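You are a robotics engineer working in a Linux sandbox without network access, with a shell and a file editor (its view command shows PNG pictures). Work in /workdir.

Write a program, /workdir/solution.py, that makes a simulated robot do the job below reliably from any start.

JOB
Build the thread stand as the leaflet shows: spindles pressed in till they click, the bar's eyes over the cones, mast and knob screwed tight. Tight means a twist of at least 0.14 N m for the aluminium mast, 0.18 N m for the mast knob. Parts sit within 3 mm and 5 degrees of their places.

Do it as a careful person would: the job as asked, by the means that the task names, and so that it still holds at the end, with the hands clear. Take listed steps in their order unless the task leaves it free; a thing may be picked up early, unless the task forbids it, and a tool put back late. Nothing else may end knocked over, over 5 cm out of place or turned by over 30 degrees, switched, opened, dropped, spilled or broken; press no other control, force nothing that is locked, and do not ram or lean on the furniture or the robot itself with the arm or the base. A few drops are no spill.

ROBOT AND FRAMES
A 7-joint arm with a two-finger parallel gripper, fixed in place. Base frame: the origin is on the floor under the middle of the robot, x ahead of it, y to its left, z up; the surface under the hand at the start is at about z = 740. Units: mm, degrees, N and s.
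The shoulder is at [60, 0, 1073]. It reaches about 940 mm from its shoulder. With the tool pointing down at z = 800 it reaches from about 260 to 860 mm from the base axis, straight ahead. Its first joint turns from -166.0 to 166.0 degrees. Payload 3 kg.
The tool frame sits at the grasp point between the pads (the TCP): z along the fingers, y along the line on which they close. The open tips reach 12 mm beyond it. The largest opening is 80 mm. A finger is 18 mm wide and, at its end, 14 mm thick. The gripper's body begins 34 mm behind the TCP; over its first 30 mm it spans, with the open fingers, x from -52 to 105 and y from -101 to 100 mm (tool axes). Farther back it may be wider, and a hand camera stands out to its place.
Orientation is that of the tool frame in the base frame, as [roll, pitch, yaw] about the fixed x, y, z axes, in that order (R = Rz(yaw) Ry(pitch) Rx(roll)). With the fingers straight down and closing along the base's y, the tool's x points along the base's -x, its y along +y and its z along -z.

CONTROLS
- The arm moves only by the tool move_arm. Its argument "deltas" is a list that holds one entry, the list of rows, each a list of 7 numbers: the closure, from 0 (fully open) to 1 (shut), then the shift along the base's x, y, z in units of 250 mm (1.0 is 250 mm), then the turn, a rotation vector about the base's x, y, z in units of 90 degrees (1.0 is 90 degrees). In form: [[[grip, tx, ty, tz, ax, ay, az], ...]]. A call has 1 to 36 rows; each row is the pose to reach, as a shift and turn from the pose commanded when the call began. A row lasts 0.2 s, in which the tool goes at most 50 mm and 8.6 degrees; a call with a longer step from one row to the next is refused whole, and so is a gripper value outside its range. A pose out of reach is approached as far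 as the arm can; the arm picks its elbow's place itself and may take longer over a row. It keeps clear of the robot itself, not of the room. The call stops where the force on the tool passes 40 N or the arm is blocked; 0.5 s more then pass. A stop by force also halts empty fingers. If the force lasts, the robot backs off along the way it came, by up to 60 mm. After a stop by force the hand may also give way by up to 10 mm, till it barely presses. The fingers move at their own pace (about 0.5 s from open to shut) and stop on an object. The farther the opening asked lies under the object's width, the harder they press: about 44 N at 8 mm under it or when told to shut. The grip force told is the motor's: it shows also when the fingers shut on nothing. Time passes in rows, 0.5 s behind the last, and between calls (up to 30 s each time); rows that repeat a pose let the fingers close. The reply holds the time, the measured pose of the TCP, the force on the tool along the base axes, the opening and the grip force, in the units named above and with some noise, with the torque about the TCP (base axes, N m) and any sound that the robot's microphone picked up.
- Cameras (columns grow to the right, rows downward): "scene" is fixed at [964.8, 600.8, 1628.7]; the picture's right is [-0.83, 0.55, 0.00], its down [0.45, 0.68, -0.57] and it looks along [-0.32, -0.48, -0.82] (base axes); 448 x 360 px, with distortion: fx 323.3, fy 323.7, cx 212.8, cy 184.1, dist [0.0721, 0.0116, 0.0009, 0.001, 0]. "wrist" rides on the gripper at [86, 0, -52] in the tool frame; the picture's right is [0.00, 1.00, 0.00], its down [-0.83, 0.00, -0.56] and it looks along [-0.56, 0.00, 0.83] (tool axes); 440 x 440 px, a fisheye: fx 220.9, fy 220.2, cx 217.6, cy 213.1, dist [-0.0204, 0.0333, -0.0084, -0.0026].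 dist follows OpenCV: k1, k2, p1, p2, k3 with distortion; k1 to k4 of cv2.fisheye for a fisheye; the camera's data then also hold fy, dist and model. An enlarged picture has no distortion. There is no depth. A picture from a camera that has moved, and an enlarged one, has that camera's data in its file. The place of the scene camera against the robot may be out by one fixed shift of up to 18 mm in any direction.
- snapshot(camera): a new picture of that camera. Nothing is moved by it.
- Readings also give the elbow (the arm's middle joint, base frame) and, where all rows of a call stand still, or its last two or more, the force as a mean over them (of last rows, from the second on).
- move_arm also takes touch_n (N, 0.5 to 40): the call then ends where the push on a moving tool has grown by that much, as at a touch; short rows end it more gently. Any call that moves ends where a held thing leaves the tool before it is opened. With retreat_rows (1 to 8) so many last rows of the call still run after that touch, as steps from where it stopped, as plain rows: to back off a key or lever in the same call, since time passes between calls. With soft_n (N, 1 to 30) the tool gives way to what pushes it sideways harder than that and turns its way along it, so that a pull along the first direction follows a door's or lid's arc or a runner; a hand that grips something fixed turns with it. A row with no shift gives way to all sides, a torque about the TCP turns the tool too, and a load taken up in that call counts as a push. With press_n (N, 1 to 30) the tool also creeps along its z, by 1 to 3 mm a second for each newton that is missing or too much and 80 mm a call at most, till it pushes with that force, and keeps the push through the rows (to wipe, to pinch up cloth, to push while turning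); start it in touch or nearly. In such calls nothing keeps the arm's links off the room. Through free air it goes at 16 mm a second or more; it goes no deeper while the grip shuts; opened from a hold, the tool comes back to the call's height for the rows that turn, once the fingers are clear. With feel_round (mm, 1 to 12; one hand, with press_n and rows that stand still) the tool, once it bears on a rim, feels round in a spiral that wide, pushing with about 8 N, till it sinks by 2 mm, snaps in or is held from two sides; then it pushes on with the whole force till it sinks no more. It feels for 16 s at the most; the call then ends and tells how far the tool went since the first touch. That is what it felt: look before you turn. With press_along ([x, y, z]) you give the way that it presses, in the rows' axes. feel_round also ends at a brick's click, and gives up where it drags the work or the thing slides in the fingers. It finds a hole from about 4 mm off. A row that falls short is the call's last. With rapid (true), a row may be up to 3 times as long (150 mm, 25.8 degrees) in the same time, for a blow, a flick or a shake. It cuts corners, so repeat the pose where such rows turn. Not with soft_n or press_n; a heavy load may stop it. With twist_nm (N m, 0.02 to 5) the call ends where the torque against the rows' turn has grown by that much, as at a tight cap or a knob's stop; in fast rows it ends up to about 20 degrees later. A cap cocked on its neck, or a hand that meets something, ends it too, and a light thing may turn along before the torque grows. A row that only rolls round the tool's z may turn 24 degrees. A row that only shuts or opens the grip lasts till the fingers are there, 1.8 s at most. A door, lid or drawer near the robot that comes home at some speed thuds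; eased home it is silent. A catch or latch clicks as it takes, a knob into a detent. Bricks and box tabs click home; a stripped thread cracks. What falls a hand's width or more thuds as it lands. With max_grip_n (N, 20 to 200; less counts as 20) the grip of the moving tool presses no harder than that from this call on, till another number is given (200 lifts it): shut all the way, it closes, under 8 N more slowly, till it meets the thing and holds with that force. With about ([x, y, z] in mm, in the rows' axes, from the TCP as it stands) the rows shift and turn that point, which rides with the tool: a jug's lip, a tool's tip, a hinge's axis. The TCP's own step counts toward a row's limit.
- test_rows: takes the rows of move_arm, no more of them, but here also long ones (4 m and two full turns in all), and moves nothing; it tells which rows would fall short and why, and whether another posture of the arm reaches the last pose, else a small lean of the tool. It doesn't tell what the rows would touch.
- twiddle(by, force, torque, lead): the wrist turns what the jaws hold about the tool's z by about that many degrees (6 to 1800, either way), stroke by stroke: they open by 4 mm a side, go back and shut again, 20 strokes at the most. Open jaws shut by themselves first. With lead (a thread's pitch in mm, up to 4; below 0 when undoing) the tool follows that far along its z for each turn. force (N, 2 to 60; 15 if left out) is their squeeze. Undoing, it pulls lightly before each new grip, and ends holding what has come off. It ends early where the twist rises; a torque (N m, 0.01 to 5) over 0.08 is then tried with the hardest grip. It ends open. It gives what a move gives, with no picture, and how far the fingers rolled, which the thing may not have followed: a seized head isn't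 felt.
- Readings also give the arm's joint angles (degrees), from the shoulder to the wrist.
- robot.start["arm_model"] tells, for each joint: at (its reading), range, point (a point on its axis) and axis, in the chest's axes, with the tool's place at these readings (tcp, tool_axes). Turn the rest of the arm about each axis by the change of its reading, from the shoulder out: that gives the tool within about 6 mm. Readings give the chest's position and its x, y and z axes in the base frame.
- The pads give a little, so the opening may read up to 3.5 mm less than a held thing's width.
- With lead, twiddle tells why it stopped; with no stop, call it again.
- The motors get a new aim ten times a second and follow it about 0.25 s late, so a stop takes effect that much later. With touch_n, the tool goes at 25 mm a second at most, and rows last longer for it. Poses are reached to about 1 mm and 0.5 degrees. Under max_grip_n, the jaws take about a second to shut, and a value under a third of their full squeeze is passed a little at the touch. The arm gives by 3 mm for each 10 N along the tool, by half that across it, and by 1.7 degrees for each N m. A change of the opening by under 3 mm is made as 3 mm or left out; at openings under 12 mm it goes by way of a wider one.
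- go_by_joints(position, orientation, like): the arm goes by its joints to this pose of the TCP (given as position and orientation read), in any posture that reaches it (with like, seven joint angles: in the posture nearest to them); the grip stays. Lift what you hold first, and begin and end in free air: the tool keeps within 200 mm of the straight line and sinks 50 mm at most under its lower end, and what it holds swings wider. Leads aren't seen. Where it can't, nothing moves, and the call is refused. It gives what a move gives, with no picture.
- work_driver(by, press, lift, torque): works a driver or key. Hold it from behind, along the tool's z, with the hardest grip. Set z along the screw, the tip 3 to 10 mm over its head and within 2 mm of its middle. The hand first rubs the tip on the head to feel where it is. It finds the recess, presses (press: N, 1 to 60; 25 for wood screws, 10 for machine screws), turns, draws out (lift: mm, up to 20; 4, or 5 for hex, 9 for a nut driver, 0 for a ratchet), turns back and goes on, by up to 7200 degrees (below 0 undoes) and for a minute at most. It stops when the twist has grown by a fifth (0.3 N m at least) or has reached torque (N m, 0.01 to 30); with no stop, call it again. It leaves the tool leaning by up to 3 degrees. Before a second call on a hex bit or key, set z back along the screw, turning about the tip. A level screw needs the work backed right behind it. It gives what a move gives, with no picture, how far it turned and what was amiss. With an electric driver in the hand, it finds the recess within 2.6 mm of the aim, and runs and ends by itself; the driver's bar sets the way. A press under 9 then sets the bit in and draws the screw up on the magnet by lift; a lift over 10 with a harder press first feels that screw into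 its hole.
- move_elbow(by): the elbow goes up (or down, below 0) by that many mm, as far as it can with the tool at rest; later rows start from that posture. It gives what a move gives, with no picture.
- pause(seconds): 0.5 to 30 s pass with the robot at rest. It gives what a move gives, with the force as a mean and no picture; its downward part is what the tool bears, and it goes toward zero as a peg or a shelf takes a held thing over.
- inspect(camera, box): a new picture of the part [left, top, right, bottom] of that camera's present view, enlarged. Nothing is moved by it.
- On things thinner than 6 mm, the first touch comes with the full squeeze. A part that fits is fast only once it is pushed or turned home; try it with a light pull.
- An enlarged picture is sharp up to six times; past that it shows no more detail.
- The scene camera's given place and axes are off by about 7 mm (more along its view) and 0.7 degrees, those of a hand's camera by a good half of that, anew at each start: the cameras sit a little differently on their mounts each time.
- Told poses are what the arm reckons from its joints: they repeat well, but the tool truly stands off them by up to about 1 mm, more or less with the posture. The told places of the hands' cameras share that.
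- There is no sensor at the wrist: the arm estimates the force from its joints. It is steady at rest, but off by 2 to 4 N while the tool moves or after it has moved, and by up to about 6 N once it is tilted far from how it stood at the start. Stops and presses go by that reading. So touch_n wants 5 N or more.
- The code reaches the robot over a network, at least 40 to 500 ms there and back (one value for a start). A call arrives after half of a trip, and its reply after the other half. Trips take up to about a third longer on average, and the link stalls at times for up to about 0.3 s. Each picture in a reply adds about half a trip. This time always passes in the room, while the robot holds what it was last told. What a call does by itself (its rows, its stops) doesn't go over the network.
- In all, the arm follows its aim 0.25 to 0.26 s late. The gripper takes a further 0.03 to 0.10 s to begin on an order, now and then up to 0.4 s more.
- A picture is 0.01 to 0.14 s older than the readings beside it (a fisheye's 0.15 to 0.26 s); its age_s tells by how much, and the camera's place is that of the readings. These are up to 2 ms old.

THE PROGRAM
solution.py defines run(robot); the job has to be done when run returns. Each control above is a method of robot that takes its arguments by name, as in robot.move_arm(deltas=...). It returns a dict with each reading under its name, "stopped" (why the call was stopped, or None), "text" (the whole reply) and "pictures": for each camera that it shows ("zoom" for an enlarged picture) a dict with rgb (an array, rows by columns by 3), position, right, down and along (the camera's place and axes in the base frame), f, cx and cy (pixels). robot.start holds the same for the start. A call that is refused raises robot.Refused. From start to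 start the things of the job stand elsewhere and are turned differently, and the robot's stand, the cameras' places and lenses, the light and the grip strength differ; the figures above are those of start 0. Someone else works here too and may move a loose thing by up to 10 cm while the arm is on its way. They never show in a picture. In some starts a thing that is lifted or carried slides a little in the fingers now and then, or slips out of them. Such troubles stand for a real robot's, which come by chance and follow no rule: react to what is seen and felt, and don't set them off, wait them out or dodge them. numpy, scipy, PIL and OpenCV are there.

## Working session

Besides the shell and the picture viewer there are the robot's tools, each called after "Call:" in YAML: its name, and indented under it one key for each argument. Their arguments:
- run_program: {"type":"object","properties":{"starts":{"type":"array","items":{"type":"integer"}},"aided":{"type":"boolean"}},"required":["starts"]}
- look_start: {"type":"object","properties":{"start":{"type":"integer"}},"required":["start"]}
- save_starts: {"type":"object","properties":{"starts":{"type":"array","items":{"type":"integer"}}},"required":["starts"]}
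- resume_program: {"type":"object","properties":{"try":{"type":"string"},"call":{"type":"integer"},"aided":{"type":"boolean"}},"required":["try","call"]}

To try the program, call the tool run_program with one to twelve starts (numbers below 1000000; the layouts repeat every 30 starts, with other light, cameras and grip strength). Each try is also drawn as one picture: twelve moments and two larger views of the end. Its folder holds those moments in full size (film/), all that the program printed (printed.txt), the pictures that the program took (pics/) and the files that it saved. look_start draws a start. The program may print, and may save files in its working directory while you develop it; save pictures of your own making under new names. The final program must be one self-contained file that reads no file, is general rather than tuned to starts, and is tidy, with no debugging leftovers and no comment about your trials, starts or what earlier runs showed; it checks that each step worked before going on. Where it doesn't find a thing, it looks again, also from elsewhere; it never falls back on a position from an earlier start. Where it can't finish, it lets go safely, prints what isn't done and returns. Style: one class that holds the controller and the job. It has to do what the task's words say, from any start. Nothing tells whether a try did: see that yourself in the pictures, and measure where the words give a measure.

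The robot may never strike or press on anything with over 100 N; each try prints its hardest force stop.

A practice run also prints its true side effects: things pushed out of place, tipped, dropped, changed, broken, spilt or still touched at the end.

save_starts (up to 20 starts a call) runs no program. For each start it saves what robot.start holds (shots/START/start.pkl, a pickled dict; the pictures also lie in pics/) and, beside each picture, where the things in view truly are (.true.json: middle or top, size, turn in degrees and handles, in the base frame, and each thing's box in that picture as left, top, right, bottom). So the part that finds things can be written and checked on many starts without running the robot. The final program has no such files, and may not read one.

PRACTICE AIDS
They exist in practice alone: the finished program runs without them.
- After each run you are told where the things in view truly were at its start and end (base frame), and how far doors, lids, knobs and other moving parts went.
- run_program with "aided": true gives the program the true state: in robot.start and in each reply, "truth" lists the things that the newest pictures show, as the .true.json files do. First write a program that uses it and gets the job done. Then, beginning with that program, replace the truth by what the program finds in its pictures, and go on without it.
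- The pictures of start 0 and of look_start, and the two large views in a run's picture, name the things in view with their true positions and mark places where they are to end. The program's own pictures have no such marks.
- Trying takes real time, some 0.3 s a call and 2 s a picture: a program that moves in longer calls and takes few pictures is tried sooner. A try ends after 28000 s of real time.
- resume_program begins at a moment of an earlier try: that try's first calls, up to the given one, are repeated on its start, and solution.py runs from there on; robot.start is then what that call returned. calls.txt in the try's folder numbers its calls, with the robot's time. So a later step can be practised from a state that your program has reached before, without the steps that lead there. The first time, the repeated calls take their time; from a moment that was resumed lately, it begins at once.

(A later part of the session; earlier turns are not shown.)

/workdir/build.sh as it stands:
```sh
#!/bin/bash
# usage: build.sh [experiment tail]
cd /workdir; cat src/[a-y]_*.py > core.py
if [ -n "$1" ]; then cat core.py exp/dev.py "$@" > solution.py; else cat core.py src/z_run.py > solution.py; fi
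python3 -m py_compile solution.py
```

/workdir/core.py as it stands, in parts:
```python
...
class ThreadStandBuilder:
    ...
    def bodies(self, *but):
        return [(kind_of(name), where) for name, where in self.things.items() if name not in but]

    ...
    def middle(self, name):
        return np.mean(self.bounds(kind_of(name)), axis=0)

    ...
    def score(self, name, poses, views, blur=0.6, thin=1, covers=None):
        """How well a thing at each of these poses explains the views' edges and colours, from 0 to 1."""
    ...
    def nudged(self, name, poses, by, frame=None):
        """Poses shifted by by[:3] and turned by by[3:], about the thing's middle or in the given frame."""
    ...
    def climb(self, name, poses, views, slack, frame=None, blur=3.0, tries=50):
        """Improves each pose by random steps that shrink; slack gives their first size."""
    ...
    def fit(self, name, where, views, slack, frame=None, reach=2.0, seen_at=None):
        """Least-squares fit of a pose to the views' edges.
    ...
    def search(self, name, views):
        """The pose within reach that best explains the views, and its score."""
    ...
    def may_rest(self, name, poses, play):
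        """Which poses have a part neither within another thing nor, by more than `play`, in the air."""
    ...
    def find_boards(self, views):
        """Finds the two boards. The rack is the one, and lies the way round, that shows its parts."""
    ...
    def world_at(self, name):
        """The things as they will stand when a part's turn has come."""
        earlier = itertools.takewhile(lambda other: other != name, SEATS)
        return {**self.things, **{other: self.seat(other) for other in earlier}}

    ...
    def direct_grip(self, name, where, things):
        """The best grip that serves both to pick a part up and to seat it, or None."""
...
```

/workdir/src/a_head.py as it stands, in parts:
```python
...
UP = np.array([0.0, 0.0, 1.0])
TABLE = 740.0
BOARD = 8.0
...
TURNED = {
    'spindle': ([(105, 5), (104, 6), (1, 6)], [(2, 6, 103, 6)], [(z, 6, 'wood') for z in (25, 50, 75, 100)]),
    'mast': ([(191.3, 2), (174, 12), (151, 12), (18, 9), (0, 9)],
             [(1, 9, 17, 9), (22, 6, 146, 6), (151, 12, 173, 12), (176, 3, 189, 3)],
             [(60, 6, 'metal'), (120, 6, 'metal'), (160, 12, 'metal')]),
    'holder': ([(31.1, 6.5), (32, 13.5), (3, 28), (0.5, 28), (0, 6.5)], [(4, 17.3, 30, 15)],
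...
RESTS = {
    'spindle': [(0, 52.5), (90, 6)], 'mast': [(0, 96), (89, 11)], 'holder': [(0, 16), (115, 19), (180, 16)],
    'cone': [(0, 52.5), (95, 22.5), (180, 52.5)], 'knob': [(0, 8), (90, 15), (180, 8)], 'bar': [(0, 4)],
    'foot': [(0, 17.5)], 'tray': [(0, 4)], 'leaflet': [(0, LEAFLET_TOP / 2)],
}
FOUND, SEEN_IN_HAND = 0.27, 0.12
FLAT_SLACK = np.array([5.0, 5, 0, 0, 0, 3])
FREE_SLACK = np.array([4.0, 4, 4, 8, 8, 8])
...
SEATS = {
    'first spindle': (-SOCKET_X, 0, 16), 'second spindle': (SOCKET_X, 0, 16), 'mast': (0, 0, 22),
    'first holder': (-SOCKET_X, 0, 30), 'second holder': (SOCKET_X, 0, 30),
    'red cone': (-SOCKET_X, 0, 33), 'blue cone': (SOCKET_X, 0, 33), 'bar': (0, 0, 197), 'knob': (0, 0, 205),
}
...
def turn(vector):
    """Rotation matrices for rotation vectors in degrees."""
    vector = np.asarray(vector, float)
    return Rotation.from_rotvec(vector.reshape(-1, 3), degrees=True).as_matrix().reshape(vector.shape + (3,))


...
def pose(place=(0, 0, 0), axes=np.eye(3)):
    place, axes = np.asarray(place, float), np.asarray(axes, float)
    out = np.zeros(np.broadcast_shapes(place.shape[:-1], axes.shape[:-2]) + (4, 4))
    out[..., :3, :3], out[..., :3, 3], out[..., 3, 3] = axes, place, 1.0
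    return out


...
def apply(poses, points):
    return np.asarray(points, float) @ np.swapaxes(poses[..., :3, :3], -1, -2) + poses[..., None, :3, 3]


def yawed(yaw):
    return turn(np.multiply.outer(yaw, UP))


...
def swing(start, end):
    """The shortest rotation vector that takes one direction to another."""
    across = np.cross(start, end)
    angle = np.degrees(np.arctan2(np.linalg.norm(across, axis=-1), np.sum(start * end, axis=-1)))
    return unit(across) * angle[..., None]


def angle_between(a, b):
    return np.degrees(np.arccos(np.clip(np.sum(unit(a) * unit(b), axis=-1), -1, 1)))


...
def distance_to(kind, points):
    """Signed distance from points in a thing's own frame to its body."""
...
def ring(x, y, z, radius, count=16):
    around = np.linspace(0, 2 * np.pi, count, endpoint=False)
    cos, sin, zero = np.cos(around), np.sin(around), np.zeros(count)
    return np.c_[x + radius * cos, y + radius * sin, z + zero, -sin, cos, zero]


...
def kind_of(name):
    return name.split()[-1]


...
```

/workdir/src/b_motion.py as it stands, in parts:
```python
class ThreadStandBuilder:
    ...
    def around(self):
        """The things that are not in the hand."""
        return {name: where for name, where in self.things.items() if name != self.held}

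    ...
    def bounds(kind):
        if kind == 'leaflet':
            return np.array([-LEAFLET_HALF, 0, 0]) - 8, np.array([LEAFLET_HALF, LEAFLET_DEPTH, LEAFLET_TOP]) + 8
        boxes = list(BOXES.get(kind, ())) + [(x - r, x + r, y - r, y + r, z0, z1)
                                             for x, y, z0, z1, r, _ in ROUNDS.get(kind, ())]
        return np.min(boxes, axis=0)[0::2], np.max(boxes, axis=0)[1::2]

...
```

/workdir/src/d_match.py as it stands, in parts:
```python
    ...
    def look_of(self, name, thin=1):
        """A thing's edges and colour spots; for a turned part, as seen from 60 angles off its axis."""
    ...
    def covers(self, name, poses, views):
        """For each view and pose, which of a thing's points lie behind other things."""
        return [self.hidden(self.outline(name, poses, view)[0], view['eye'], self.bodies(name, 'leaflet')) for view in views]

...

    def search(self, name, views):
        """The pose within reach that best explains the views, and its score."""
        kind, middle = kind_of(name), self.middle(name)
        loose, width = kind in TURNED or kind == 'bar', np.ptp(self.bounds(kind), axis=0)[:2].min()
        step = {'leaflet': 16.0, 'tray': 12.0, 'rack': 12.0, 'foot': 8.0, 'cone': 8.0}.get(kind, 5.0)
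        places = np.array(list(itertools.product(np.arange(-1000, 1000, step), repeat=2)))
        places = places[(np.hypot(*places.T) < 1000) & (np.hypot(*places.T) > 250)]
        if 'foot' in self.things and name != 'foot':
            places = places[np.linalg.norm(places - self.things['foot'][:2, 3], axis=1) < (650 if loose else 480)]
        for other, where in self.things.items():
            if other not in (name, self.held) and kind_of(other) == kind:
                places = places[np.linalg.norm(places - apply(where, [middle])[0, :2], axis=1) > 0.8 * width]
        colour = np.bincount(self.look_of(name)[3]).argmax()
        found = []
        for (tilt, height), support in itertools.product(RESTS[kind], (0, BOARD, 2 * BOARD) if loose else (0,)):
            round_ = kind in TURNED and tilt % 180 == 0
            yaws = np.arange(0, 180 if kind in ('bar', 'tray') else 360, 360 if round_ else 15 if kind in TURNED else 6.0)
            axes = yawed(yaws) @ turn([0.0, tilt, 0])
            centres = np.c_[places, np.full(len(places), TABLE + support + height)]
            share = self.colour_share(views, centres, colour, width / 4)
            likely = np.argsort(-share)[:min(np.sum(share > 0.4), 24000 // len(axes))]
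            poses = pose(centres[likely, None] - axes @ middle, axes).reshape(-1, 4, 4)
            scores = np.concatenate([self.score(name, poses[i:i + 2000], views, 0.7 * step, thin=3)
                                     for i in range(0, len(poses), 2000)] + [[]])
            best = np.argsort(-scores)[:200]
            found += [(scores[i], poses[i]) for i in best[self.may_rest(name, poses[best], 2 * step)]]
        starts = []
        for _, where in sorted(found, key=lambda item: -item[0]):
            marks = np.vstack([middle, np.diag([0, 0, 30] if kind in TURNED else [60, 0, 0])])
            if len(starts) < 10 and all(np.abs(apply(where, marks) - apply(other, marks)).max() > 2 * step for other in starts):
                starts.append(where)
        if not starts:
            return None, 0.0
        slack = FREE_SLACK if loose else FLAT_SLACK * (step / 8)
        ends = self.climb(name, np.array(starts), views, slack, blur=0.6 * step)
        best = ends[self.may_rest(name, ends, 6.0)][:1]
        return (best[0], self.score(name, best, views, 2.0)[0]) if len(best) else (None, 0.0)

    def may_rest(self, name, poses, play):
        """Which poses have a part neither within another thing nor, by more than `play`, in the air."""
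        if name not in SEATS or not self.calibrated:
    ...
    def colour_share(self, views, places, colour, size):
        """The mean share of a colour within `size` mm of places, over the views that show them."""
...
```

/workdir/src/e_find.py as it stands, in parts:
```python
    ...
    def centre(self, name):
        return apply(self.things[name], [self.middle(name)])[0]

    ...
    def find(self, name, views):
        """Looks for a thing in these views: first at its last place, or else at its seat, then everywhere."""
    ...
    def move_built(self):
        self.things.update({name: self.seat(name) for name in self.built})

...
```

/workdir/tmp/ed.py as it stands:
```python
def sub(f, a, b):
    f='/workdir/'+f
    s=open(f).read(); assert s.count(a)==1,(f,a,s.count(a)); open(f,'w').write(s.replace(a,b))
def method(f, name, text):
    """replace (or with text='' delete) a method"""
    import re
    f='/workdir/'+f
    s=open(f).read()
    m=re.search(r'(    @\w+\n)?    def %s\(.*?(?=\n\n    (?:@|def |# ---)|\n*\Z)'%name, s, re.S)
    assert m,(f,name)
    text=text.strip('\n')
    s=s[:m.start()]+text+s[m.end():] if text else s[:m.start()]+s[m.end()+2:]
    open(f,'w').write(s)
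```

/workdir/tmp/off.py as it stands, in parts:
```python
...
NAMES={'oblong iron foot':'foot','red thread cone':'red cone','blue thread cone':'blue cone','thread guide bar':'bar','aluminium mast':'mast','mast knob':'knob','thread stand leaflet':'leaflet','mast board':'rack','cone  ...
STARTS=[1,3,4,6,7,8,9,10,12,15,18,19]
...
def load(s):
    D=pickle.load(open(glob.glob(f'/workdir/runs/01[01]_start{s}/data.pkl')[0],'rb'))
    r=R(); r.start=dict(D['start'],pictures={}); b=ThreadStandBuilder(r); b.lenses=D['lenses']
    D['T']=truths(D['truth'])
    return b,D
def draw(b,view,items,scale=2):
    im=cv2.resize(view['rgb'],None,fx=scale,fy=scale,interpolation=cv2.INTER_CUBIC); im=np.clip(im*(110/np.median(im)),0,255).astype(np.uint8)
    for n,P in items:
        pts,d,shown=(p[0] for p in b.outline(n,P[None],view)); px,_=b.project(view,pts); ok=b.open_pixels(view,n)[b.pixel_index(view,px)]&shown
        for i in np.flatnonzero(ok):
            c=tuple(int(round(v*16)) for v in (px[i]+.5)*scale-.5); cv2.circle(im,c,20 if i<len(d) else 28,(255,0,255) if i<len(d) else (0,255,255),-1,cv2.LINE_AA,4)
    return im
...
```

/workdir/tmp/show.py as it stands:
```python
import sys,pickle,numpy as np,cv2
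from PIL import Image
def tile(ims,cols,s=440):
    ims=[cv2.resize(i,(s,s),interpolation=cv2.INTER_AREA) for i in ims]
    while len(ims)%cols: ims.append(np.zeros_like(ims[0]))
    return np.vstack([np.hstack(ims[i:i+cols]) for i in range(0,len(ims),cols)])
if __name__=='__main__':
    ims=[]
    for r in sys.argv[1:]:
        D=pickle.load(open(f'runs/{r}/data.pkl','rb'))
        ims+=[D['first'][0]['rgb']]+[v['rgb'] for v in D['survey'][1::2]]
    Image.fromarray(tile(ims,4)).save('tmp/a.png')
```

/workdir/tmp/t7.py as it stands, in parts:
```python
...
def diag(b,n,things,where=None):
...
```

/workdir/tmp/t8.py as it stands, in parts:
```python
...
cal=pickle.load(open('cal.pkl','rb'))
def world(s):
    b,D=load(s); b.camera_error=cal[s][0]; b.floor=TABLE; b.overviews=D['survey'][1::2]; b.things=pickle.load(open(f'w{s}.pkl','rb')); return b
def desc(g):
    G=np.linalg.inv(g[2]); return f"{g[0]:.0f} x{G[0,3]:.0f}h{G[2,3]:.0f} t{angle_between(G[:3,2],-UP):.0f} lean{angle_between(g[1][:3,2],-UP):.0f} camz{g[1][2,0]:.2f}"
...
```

View /workdir/tmp/a.png

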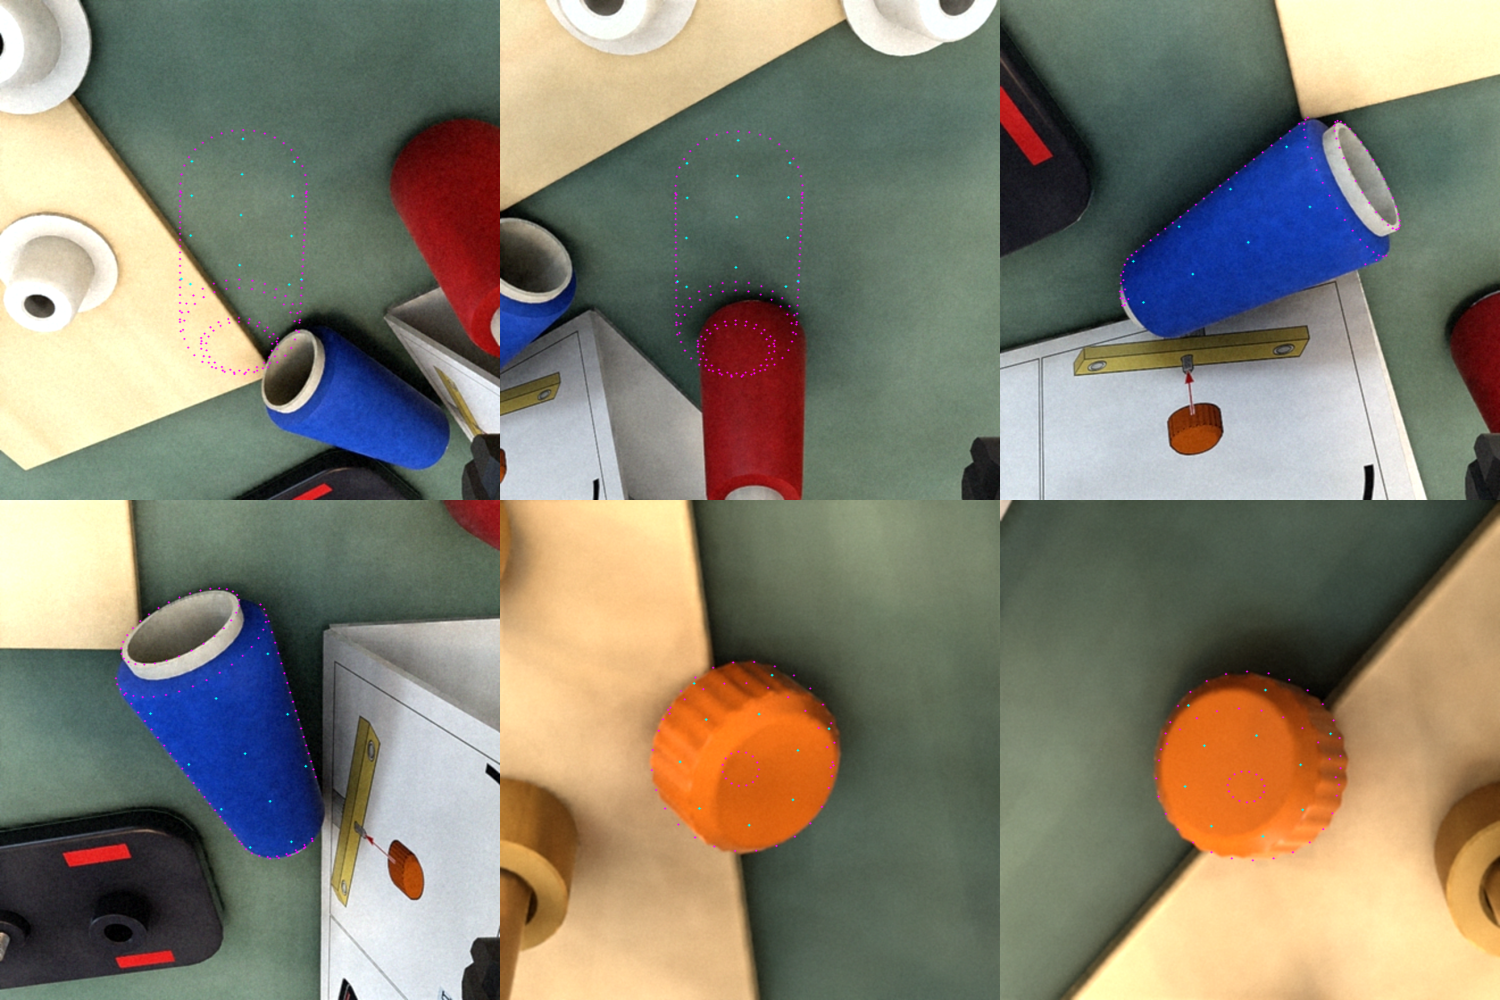

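```bash
cd /workdir && cat > tmp/p3.py <<'EOF'
from ed import *
E='src/e_find.py'
method(E,'refine','''
    def refine(self, name, views):
        """Fits a thing's pose to close views. Tells whether each of them shows it there.

        Where the views leave a doubt, the thing is taken to stand upright.
        """
        last, slack = self.things[name], FREE_SLACK if name in SEATS else FLAT_SLACK
        ends = self.climb(name, np.array([last] * 3), views, slack, blur=2.5)[:1]
        if name == 'knob':
            leans = np.vstack([ring(0, 0, 0, lean, count)[:, :3] for lean, count in ((0, 1), (15, 6), (30, 10), (90, 10), (180, 1))])
            starts = pose(apply(ends[0], [self.middle(name)]), turn(leans)) @ pose(-self.middle(name))
            ends = self.climb(name, starts, views, slack / 2, blur=1.5, tries=30)[:4]
        fits = [self.fit(name, where, views, slack) for where in ends]
        for where in (*fits, last):
            if angle_between(where[:3, 2], UP) < 12:
                where = self.nudged(name, where, np.r_[0, 0, 0, swing(where[:3, 2], UP)])
                fits.append(self.fit(name, where, views, slack * (1, 1, 1, 0, 0, 1)))
        scores = np.array([[self.score(name, where[None], [view])[0] for view in views] for where in fits])
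        tilts = angle_between(np.array(fits)[:, :3, 2], UP)
        best = np.argmax(scores.mean(axis=1) + 0.05 * (tilts < 0.01) + 0.05 * (tilts < 45))
        if scores[best].mean() < FOUND + 0.03 * (len(views) > 1) or scores[best].min() < 0.65 * FOUND:
            return False
        self.things[name] = fits[best]
        self.move_built()
        return True
''')
EOF
cd tmp && python3 p3.py && cd .. && ./build.sh && cd tmp && cat > t12.py <<'EOF'
from t8 import *
ims=[]
for s in STARTS:
    n='knob'
    b,D=load(s); b=world(s); b.calibrated=True; b.things.pop(n); b.find(n,b.overviews)
    V=D['close'][n]; t=time.time(); t0=angle_between(b.things[n][:3,2],UP)
    ok1=b.refine(n,V[:1]); t1=angle_between(b.things[n][:3,2],UP); ok=b.refine(n,V[:2]); print(s,n,ok1,ok,b.centre(n)-D['T'][n]['centre'],'tilt',round(t0),round(t1),round(angle_between(b.things[n][:3,2],UP)),D['T'][n]['tilt'],np.array([b.score(n,b.things[n][None],[v])[0] for v in V]),round(time.time()-t,1),end=' ')
    g=b.direct_grip(n,b.things[n],b.world_at(n)); print(g and desc(g))
    if D['T'][n]['tilt']>1: ims+= [draw(b,v,[(n,b.things[n])],2) for v in V[:2]]
Image.fromarray(tile(ims,3,500)).save('a.png')
EOF
python3 t12.py
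```

```text
1 knob True True [ 0.43  0.5  -0.34] tilt 8 0 0 0 [0.73 0.78] 1.3 73 x0h15 t0 lean0 camz0.00
3 knob True True [-0.46 -0.09  0.05] tilt 4 0 0 0 [0.74 0.92] 1.3 73 x0h15 t0 lean0 camz-0.00
4 knob True True [-1.45  0.84 -0.7 ] tilt 6 0 0 0 [0.74 0.77] 1.3 67 x0h18 t0 lean0 camz0.00
6 knob True True [ 0.05 -0.56 -0.85] tilt 10 13 0 0 [0.71 0.52] 1.2 71 x0h15 t0 lean0 camz0.00
7 knob True True [ 0.14 -0.52 -0.56] tilt 6 23 24 22 [0.76 0.69] 1.2 73 x0h15 t0 lean24 camz0.40
8 knob False False [ -15.92 -789.1     2.56] tilt 132 132 132 0 [0. 0.] 0.8 44 x-0h10 t90 lean42 camz0.68
9 knob True True [-0.6  -0.74 -0.33] tilt 11 0 0 0 [0.8  0.86] 1.5 73 x0h15 t0 lean0 camz0.00
10 knob True True [-0.08  0.38 -0.59] tilt 7 0 0 0 [0.81 0.88] 1.5 72 x0h15 t0 lean0 camz0.00
12 knob True True [ 0.26 -0.77 -0.5 ] tilt 18 32 33 32 [0.78 0.68] 1.1 58 x0h18 t48 lean15 camz0.26
15 knob True True [-0.47 -0.79  0.28] tilt 17 0 0 0 [0.73 0.79] 1.3 73 x0h15 t0 lean0 camz-0.00
18 knob True True [ 0.18 -0.65 -1.  ] tilt 5 19 19 17 [0.78 0.76] 1.2 62 x0h15 t24 lean5 camz-0.10
19 knob True True [-0.41 -0.28 -0.58] tilt 8 0 0 0 [0.78 0.79] 1.4 72 x0h15 t0 lean0 camz-0.00
```

```bash
cd /workdir/tmp && cat > t13.py <<'EOF'
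from t8 import *
s=8;n='knob'
b,D=load(s); b=world(s); b.calibrated=True; w=b.things.pop(n); print(w, D['T'][n], b.score(n,w[None],b.overviews,2.0), b.may_rest(n,w[None],6))
r=b.search(n,b.overviews); print(r, [b.score(n,r[0][None],[v],2.0) for v in b.overviews])
b.calibrated=False; print(b.search(n,b.overviews))
Image.fromarray(tile([draw(b,v,[(n,w),(n,r[0])],2) for v in b.overviews],3,660)).save('a.png')
EOF
python3 t13.py
```

```text
[[  1.    -0.    -0.   639.61]
 [  0.     1.    -0.   360.52]
 [  0.     0.     1.   748.  ]
 [  0.     0.     0.     1.  ]] {'name': 'mast knob', 'centre': [639.0, 359.0, 756.0], 'size': [30.0, 30.0, 16.0], 'yaw': 89.0, 'tilt': 0, 'foot_top_z': [748.0, 764.0]} [0.36] [ True]
(array([[  -0.22,   -0.97,    0.13,  622.01],
       [  -0.64,    0.25,    0.73, -435.91],
       [  -0.73,    0.07,   -0.68,  763.97],
       [   0.  ,    0.  ,    0.  ,    1.  ]]), np.float64(0.4070210717712144)) [array([0.23]), array([0.54]), array([0.])]
(array([[  -0.06,    0.98,   -0.21,  622.06],
       [  -0.29,   -0.22,   -0.93, -439.16],
       [  -0.95,    0.  ,    0.3 ,  768.26],
       [   0.  ,    0.  ,    0.  ,    1.  ]]), np.float64(0.4202998031977704))
```

View /workdir/tmp/a.png

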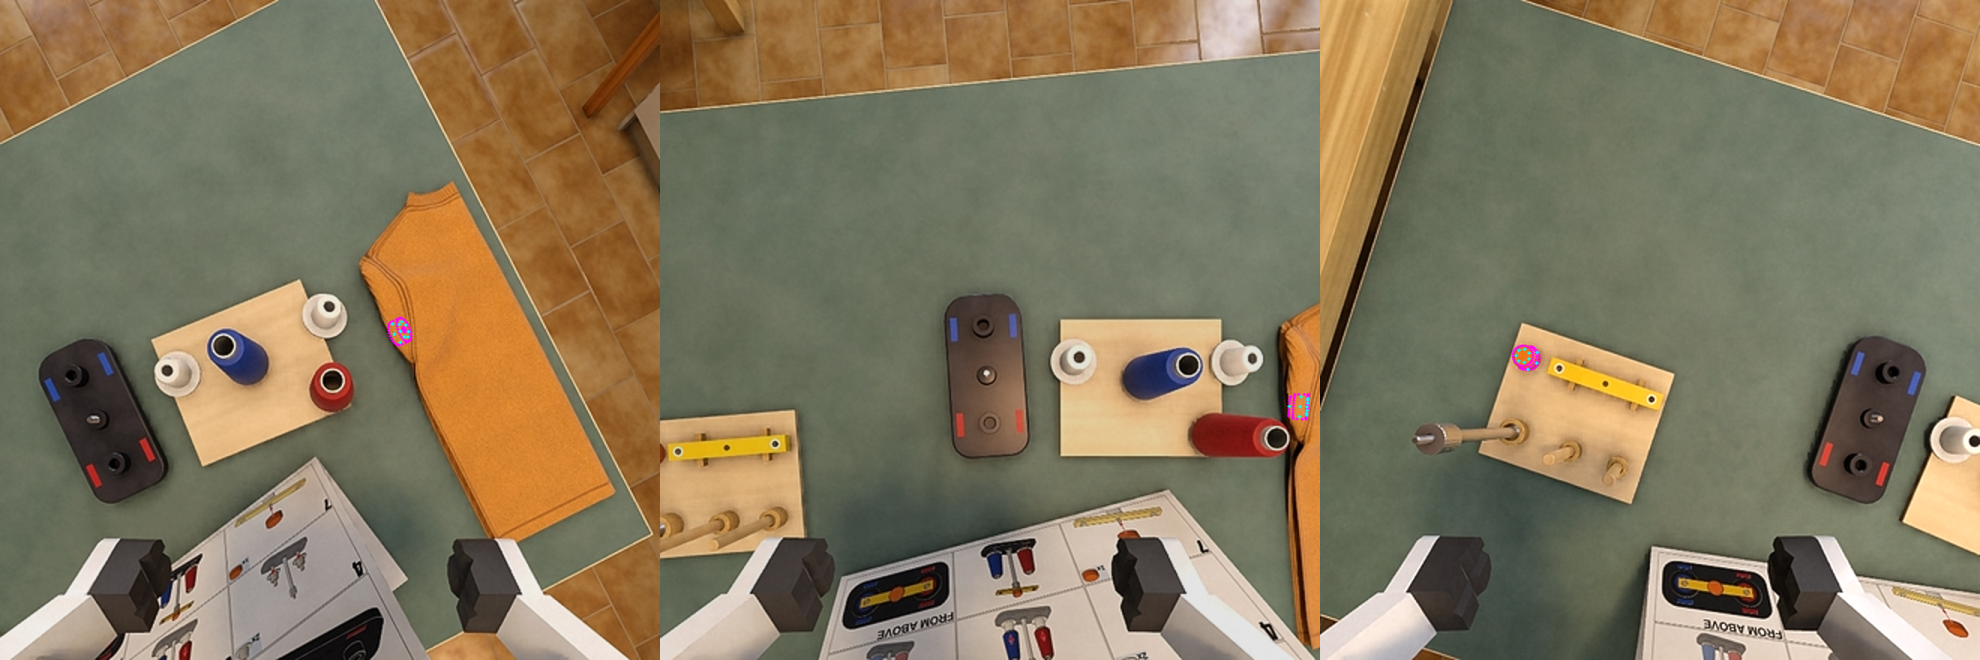

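```bash
cd /workdir/tmp && cat > t14.py <<'EOF'
from off import *
import json,collections
ims=[]; C=collections.Counter()
for s in range(20):
    im=np.array(Image.open(f'../shots/{s}/pics/000_scene.png').convert('RGB')); im=np.clip(im*(110/np.median(im)),0,255).astype(np.uint8); cv2.putText(im,str(s),(5,25),0,0.9,(255,255,0),2); ims.append(im)
    for c in ('scene','wrist'):
        J=json.load(open(f'../shots/{s}/pics/000_{c}.true.json')); J=J['things'] if isinstance(J,dict) and 'things' in J else J
        for t in J:
            if t['name'] not in NAMES: C[t['name']]+=1; print(s,t)
Image.fromarray(np.vstack([np.hstack(ims[i:i+4]) for i in range(0,20,4)])).save('a.png')
EOF
python3 t14.py | cut -c1-200 | head -20
```

```text
2 {'name': 'orange t-shirt', 'centre': [848.0, 79.0, 746.0], 'corners': [[1051.0, 164.0, 749.0], [923.0, 243.0, 744.0], [631.0, -28.0, 742.0], [749.0, -146.0, 743.0]], 'top_z': 768.0, 'own_corners': [
2 {'name': 'orange t-shirt', 'centre': [848.0, 79.0, 746.0], 'corners': [[1051.0, 164.0, 749.0], [923.0, 243.0, 744.0], [631.0, -28.0, 742.0], [749.0, -146.0, 743.0]], 'top_z': 768.0, 'own_corners': [
4 {'name': 'orange t-shirt', 'centre': [848.0, 79.0, 746.0], 'corners': [[1051.0, 164.0, 749.0], [923.0, 243.0, 744.0], [631.0, -28.0, 742.0], [749.0, -146.0, 743.0]], 'top_z': 768.0, 'own_corners': [
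4 {'name': 'orange t-shirt', 'centre': [848.0, 79.0, 746.0], 'corners': [[1051.0, 164.0, 749.0], [923.0, 243.0, 744.0], [631.0, -28.0, 742.0], [749.0, -146.0, 743.0]], 'top_z': 768.0, 'own_corners': [
9 {'name': 'orange t-shirt', 'centre': [555.0, -444.0, 746.0], 'corners': [[759.0, -528.0, 749.0], [725.0, -381.0, 744.0], [327.0, -366.0, 742.0], [326.0, -533.0, 743.0]], 'top_z': 768.0, 'own_corners
9 {'name': 'orange t-shirt', 'centre': [555.0, -444.0, 746.0], 'corners': [[759.0, -528.0, 749.0], [725.0, -381.0, 744.0], [327.0, -366.0, 742.0], [326.0, -533.0, 743.0]], 'top_z': 768.0, 'own_corners
14 {'name': 'orange t-shirt', 'centre': [777.0, 79.0, 746.0], 'corners': [[980.0, 164.0, 749.0], [853.0, 243.0, 744.0], [561.0, -28.0, 742.0], [678.0, -146.0, 743.0]], 'top_z': 768.0, 'own_corners': [
14 {'name': 'orange t-shirt', 'centre': [777.0, 79.0, 746.0], 'corners': [[980.0, 164.0, 749.0], [853.0, 243.0, 744.0], [561.0, -28.0, 742.0], [678.0, -146.0, 743.0]], 'top_z': 768.0, 'own_corners': [
17 {'name': 'orange t-shirt', 'centre': [605.0, -344.0, 746.0], 'corners': [[809.0, -428.0, 749.0], [775.0, -282.0, 744.0], [377.0, -266.0, 742.0], [376.0, -433.0, 743.0]], 'top_z': 768.0, 'own_corner
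17 {'name': 'orange t-shirt', 'centre': [605.0, -344.0, 746.0], 'corners': [[809.0, -428.0, 749.0], [775.0, -282.0, 744.0], [377.0, -266.0, 742.0], [376.0, -433.0, 743.0]], 'top_z': 768.0, 'own_corner
```

View /workdir/tmp/a.png

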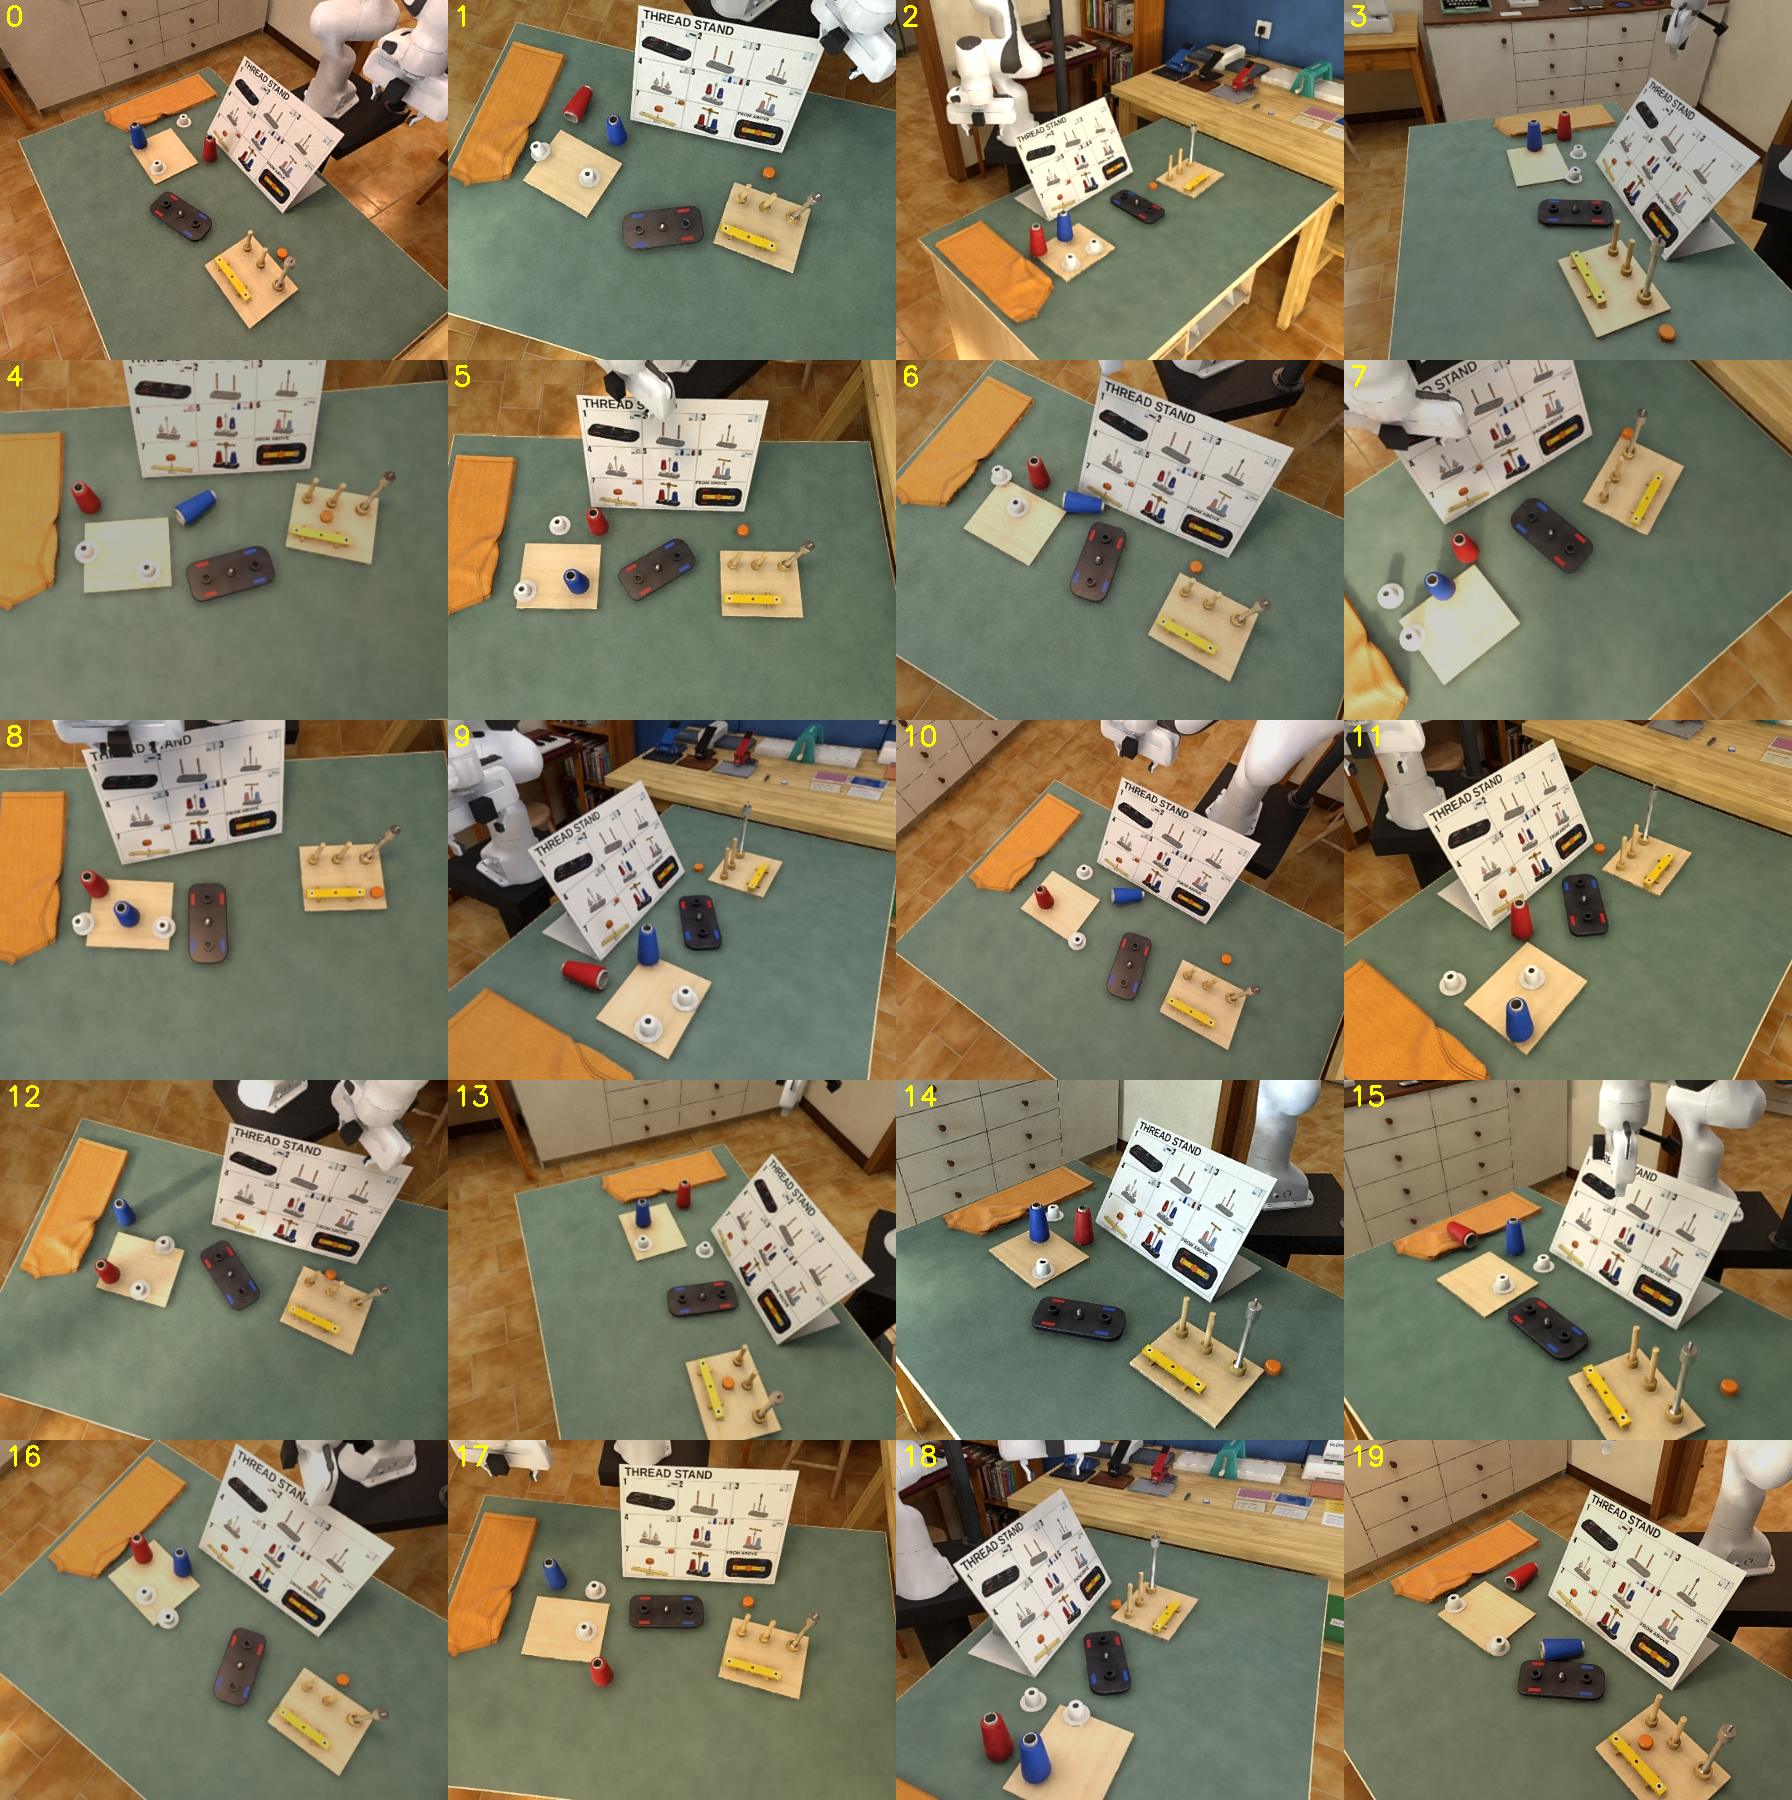

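```bash
cd /workdir && cat > tmp/p4.py <<'EOF'
from ed import *
D='src/d_match.py'
method(D,'search','''
    def search(self, name, views):
        """The pose within reach that best explains the views and stands out from its ground, and its score."""
        kind, middle, size = kind_of(name), self.middle(name), np.ptp(self.bounds(kind_of(name)), axis=0)
        loose, width = name in SEATS, size[:2].min()
        step = {'leaflet': 16.0, 'tray': 12.0, 'foot': 8.0, 'cone': 8.0}.get(kind, 5.0)
        places = np.array(list(itertools.product(np.arange(-1000, 1000, step), repeat=2)))
        places = places[(np.hypot(*places.T) < 1000) & (np.hypot(*places.T) > 250)]
        if 'foot' in self.things and name != 'foot':
            places = places[np.linalg.norm(places - self.things['foot'][:2, 3], axis=1) < (650 if loose else 480)]
        for other, where in self.around().items():
            if other != name and kind_of(other) == kind:
                places = places[np.linalg.norm(places - apply(where, [middle])[0, :2], axis=1) > 0.8 * width]
        colour = np.bincount(self.look_of(name)[3]).argmax()

        def stands_out(centres):
            return 1 - 0.9 * loose * self.colour_share(views, centres, colour, min(size.max(), 60))
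        found = []
        for (tilt, height), support in itertools.product(RESTS[kind], (0, BOARD, 2 * BOARD) if loose else (0,)):
            round_ = kind in TURNED and tilt % 180 == 0
            yaws = np.arange(0, 180 if kind in ('bar', 'tray') else 360, 360 if round_ else 15 if kind in TURNED else 6.0)
            axes = yawed(yaws) @ turn([0.0, tilt, 0])
            centres = np.c_[places, np.full(len(places), TABLE + support + height)]
            share, weight = self.colour_share(views, centres, colour, width / 4), stands_out(centres)
            likely = np.argsort(-share * weight * (share > 0.4))[:min(np.sum(share > 0.4), 24000 // len(axes))]
            poses = pose(centres[likely, None] - axes @ middle, axes).reshape(-1, 4, 4)
            scores = np.concatenate([self.score(name, poses[i:i + 2000], views, 0.7 * step, thin=3)
                                     for i in range(0, len(poses), 2000)] + [[]]) * np.repeat(weight[likely], len(axes))
            best = np.argsort(-scores)[:200]
            found += [(scores[i], poses[i]) for i in best[self.has_room(name, poses[best])]]
        starts, marks = [], np.vstack([middle, np.diag([0, 0, 30] if kind in TURNED else [60, 0, 0])])
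        for _, where in sorted(found, key=lambda item: -item[0]):
            if len(starts) < 10 and all(np.abs(apply(where - other, marks)).max() > 2 * step for other in starts):
                starts.append(where)
        if not starts:
            return None, 0.0
        ends = self.climb(name, np.array(starts), views, FREE_SLACK if loose else FLAT_SLACK * (step / 8), blur=0.6 * step)
        scores = self.score(name, ends, views, 2.0, covers=self.covers(name, ends, views)) * self.has_room(name, ends)
        best = np.argmax(scores * stands_out(apply(ends, [middle])[:, 0]))
        return ends[best], scores[best]
''')
method(D,'may_rest','''
    def has_room(self, name, poses):
        """Which poses do not have a part within another thing, save where it is made to fit."""
        room = np.full(len(poses), np.inf)
        if name in SEATS and name != 'bar':
            core = apply(poses, np.outer((0.4, 1, 1.6), self.middle(name)))
            for kind, where in self.bodies(name, self.held):
                if kind in ('rack', 'tray', 'foot', 'leaflet'):
                    room = np.minimum(room, np.median(distance_to(kind, apply(np.linalg.inv(where), core)), axis=1))
        return (room > 2.5) | (poses[:, 2, 2] > 0.9) & (name != 'knob')
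''')
EOF
cd tmp && python3 p4.py && cd .. && ./build.sh && cd tmp && cat > t15.py <<'EOF'
from t8 import *
for s in [int(a) for a in sys.argv[1:]] or STARTS:
  for calib in (0,1):
    b,D=load(s); V=D['survey'][1::2]; T=D['T']; b.floor=TABLE; b.overviews=V; t=time.time()
    if calib: b.camera_error=cal[s][0]
    b.find('leaflet',V+[D['first'][0]]); b.find('foot',V); b.find_boards(V); line=''
    for n in SEATS:
        if kind_of(n) in('spindle','mast','bar'): b.things.pop(n,None)
        w,sc=b.search(n,V)
        if w is not None: b.things[n]=w
        e=min((np.linalg.norm(b.centre(n)-t['centre']) for k,t in T.items() if kind_of(k)==kind_of(n)),default=-1) if w is not None else -1
        line+=f" {n[0]}{kind_of(n)[:3]} {e:3.0f}/{angle_between(b.things[n][:3,2],UP) if w is not None else -1:3.0f} {sc:.2f}|"
    print(f'{s:2d}',line,round(time.time()-t),flush=True)
EOF
(python3 t15.py 1 3 4 6 7 8 > o1 &) ; python3 t15.py 9 10 12 15 18 19 > o2; sleep 20; cat o1 o2
```

```text
 1  fspi 377/101 0.37| sspi  56/ 94 0.33| mmas 882/ 91 0.20| fhol   6/  2 0.52| shol   6/ 14 0.49| rcon   6/ 92 0.56| bcon   6/  0 0.43| bbar  11/ 12 0.47| kkno   5/  7 0.64| 27
 1  fspi 379/101 0.44| sspi 120/107 0.42| mmas 891/ 90 0.20| fhol   0/  1 0.57| shol   3/ 15 0.52| rcon   1/ 92 0.58| bcon   2/  1 0.45| bbar   1/  3 0.52| kkno   2/  8 0.68| 26
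 3  fspi 130/105 0.45| sspi 127/102 0.42| mmas 886/ 89 0.25| fhol   3/  4 0.64| shol   2/ 14 0.55| rcon   3/  6 0.45| bcon   2/  2 0.51| bbar   3/ 13 0.48| kkno   5/ 13 0.75| 28
 3  fspi 130/101 0.52| sspi 399/ 98 0.40| mmas 876/101 0.26| fhol   2/  4 0.66| shol   1/ 12 0.59| rcon   7/  1 0.46| bcon   2/  1 0.52| bbar   0/  4 0.54| kkno   4/  4 0.75| 29
 4  fspi 438/ 86 0.32| sspi 453/ 85 0.29| mmas 897/ 91 0.24| fhol   8/  2 0.48| shol   7/  2 0.47| rcon   8/  3 0.58| bcon   3/101 0.51| bbar   6/  1 0.44| kkno   6/  3 0.34| 32
 4  fspi 130/102 0.45| sspi 138/ 84 0.35| mmas 896/ 95 0.23| fhol   2/  1 0.52| shol   1/  1 0.51| rcon   2/  2 0.57| bcon   2/ 95 0.52| bbar   2/  4 0.47| kkno   3/  6 0.37| 33
 6  fspi 658/ 89 0.50| sspi 125/107 0.40| mmas 915/ 92 0.24| fhol  10/ 12 0.57| shol  94/117 0.35| rcon   9/  0 0.46| bcon   6/102 0.52| bbar   9/  2 0.49| kkno   6/  5 0.69| 31
 6  fspi 676/ 76 0.41| sspi 678/ 94 0.48| mmas 919/ 88 0.24| fhol   1/ 13 0.56| shol 106/117 0.34| rcon   2/  1 0.47| bcon   1/ 97 0.53| bbar   1/  2 0.52| kkno   3/ 10 0.69| 30
 7  fspi 135/105 0.42| sspi 326/ 88 0.35| mmas 882/ 91 0.21| fhol   5/  2 0.54| shol   7/  2 0.46| rcon   6/  1 0.49| bcon   4/  2 0.34| bbar   7/  4 0.51| kkno   6/  3 0.55| 31
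 7  fspi 132/104 0.37| sspi 329/ 90 0.36| mmas 886/ 87 0.19| fhol   2/  1 0.55| shol   3/  1 0.46| rcon   4/  0 0.48| bcon   5/  4 0.31| bbar   1/  2 0.52| kkno   1/ 11 0.55| 30
 8  fspi 130/105 0.41| sspi 136/ 78 0.39| mmas 938/ 91 0.25| fhol   9/  9 0.53| shol   5/  1 0.49| rcon   6/  1 0.51| bcon   5/  1 0.35| bbar   5/  9 0.47| kkno  10/  6 0.39| 34
 8  fspi 119/102 0.49| sspi 119/103 0.50| mmas 938/ 90 0.24| fhol   1/  1 0.54| shol   1/ 10 0.55| rcon   2/  1 0.55| bcon   1/  0 0.36| bbar   2/  1 0.50| kkno  11/  2 0.39| 34
 9  fspi 652/ 93 0.48| sspi 778/ 95 0.43| mmas 752/ 90 0.39| fhol   4/  1 0.55| shol   3/  1 0.54| rcon   3/ 91 0.53| bcon   3/  2 0.40| bbar   8/  3 0.54| kkno   3/ 12 0.71| 27
 9  fspi 649/ 92 0.49| sspi 131/ 92 0.35| mmas 750/ 89 0.36| fhol   1/  4 0.57| shol   1/  3 0.55| rcon   2/ 92 0.55| bcon   2/  2 0.40| bbar   1/  1 0.53| kkno   1/  6 0.69| 26
10  fspi 130/102 0.38| sspi 490/ 82 0.33| mmas 900/ 84 0.22| fhol   6/  8 0.51| shol   7/  1 0.58| rcon   9/  5 0.52| bcon   7/ 98 0.53| bbar   8/  9 0.45| kkno   5/ 14 0.72| 25
10  fspi 132/101 0.48| sspi 118/102 0.42| mmas 921/ 80 0.23| fhol   0/  8 0.58| shol   2/  2 0.65| rcon   1/  2 0.55| bcon   0/ 94 0.61| bbar   1/  6 0.53| kkno   5/ 12 0.76| 27
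12  fspi 645/ 95 0.51| sspi 647/ 93 0.52| mmas 910/ 89 0.23| fhol   3/  1 0.62| shol   3/  2 0.58| rcon   6/  1 0.56| bcon   5/  1 0.49| bbar   2/  9 0.58| kkno   3/ 12 0.60| 31
12  fspi 652/ 90 0.59| sspi 649/ 86 0.52| mmas 906/ 85 0.23| fhol   1/  1 0.63| shol   2/  2 0.59| rcon   1/  1 0.60| bcon   3/  1 0.47| bbar   1/  6 0.58| kkno   3/ 18 0.62| 33
15  fspi 122/102 0.41| sspi 130/102 0.42| mmas 889/ 90 0.26| fhol   5/  1 0.59| shol   5/  2 0.60| rcon  21/ 82 0.47| bcon   4/  1 0.46| bbar   4/  3 0.48| kkno   4/ 12 0.71| 31
15  fspi 487/ 99 0.42| sspi 121/100 0.40| mmas 895/ 89 0.24| fhol   1/  0 0.61| shol   1/  1 0.64| rcon   1/ 87 0.46| bcon   4/  1 0.47| bbar   1/  5 0.52| kkno   5/ 17 0.71| 30
18  fspi 127/100 0.42| sspi 116/100 0.42| mmas 890/ 94 0.22| fhol   6/  1 0.55| shol   8/  1 0.64| rcon   5/  1 0.56| bcon   6/  1 0.45| bbar   8/ 23 0.51| kkno  13/ 12 0.58| 32
18  fspi 701/118 0.37| sspi 690/ 96 0.33| mmas 895/ 89 0.22| fhol   1/  1 0.58| shol   1/  1 0.65| rcon   1/  1 0.57| bcon   2/  1 0.45| bbar   1/  2 0.52| kkno   4/  5 0.59| 32
19  fspi 128/107 0.43| sspi 118/106 0.44| mmas 922/ 91 0.22| fhol   7/  2 0.51| shol   5/ 14 0.51| rcon   6/ 94 0.57| bcon   5/ 95 0.51| bbar   5/  5 0.49| kkno   5/  7 0.64| 34
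19  fspi 803/ 84 0.32| sspi 808/ 86 0.35| mmas 933/ 89 0.23| fhol   1/  3 0.51| shol   1/ 16 0.53| rcon   1/ 91 0.58| bcon   1/ 98 0.51| bbar   1/  0 0.51| kkno   0/  8 0.65| 35
```

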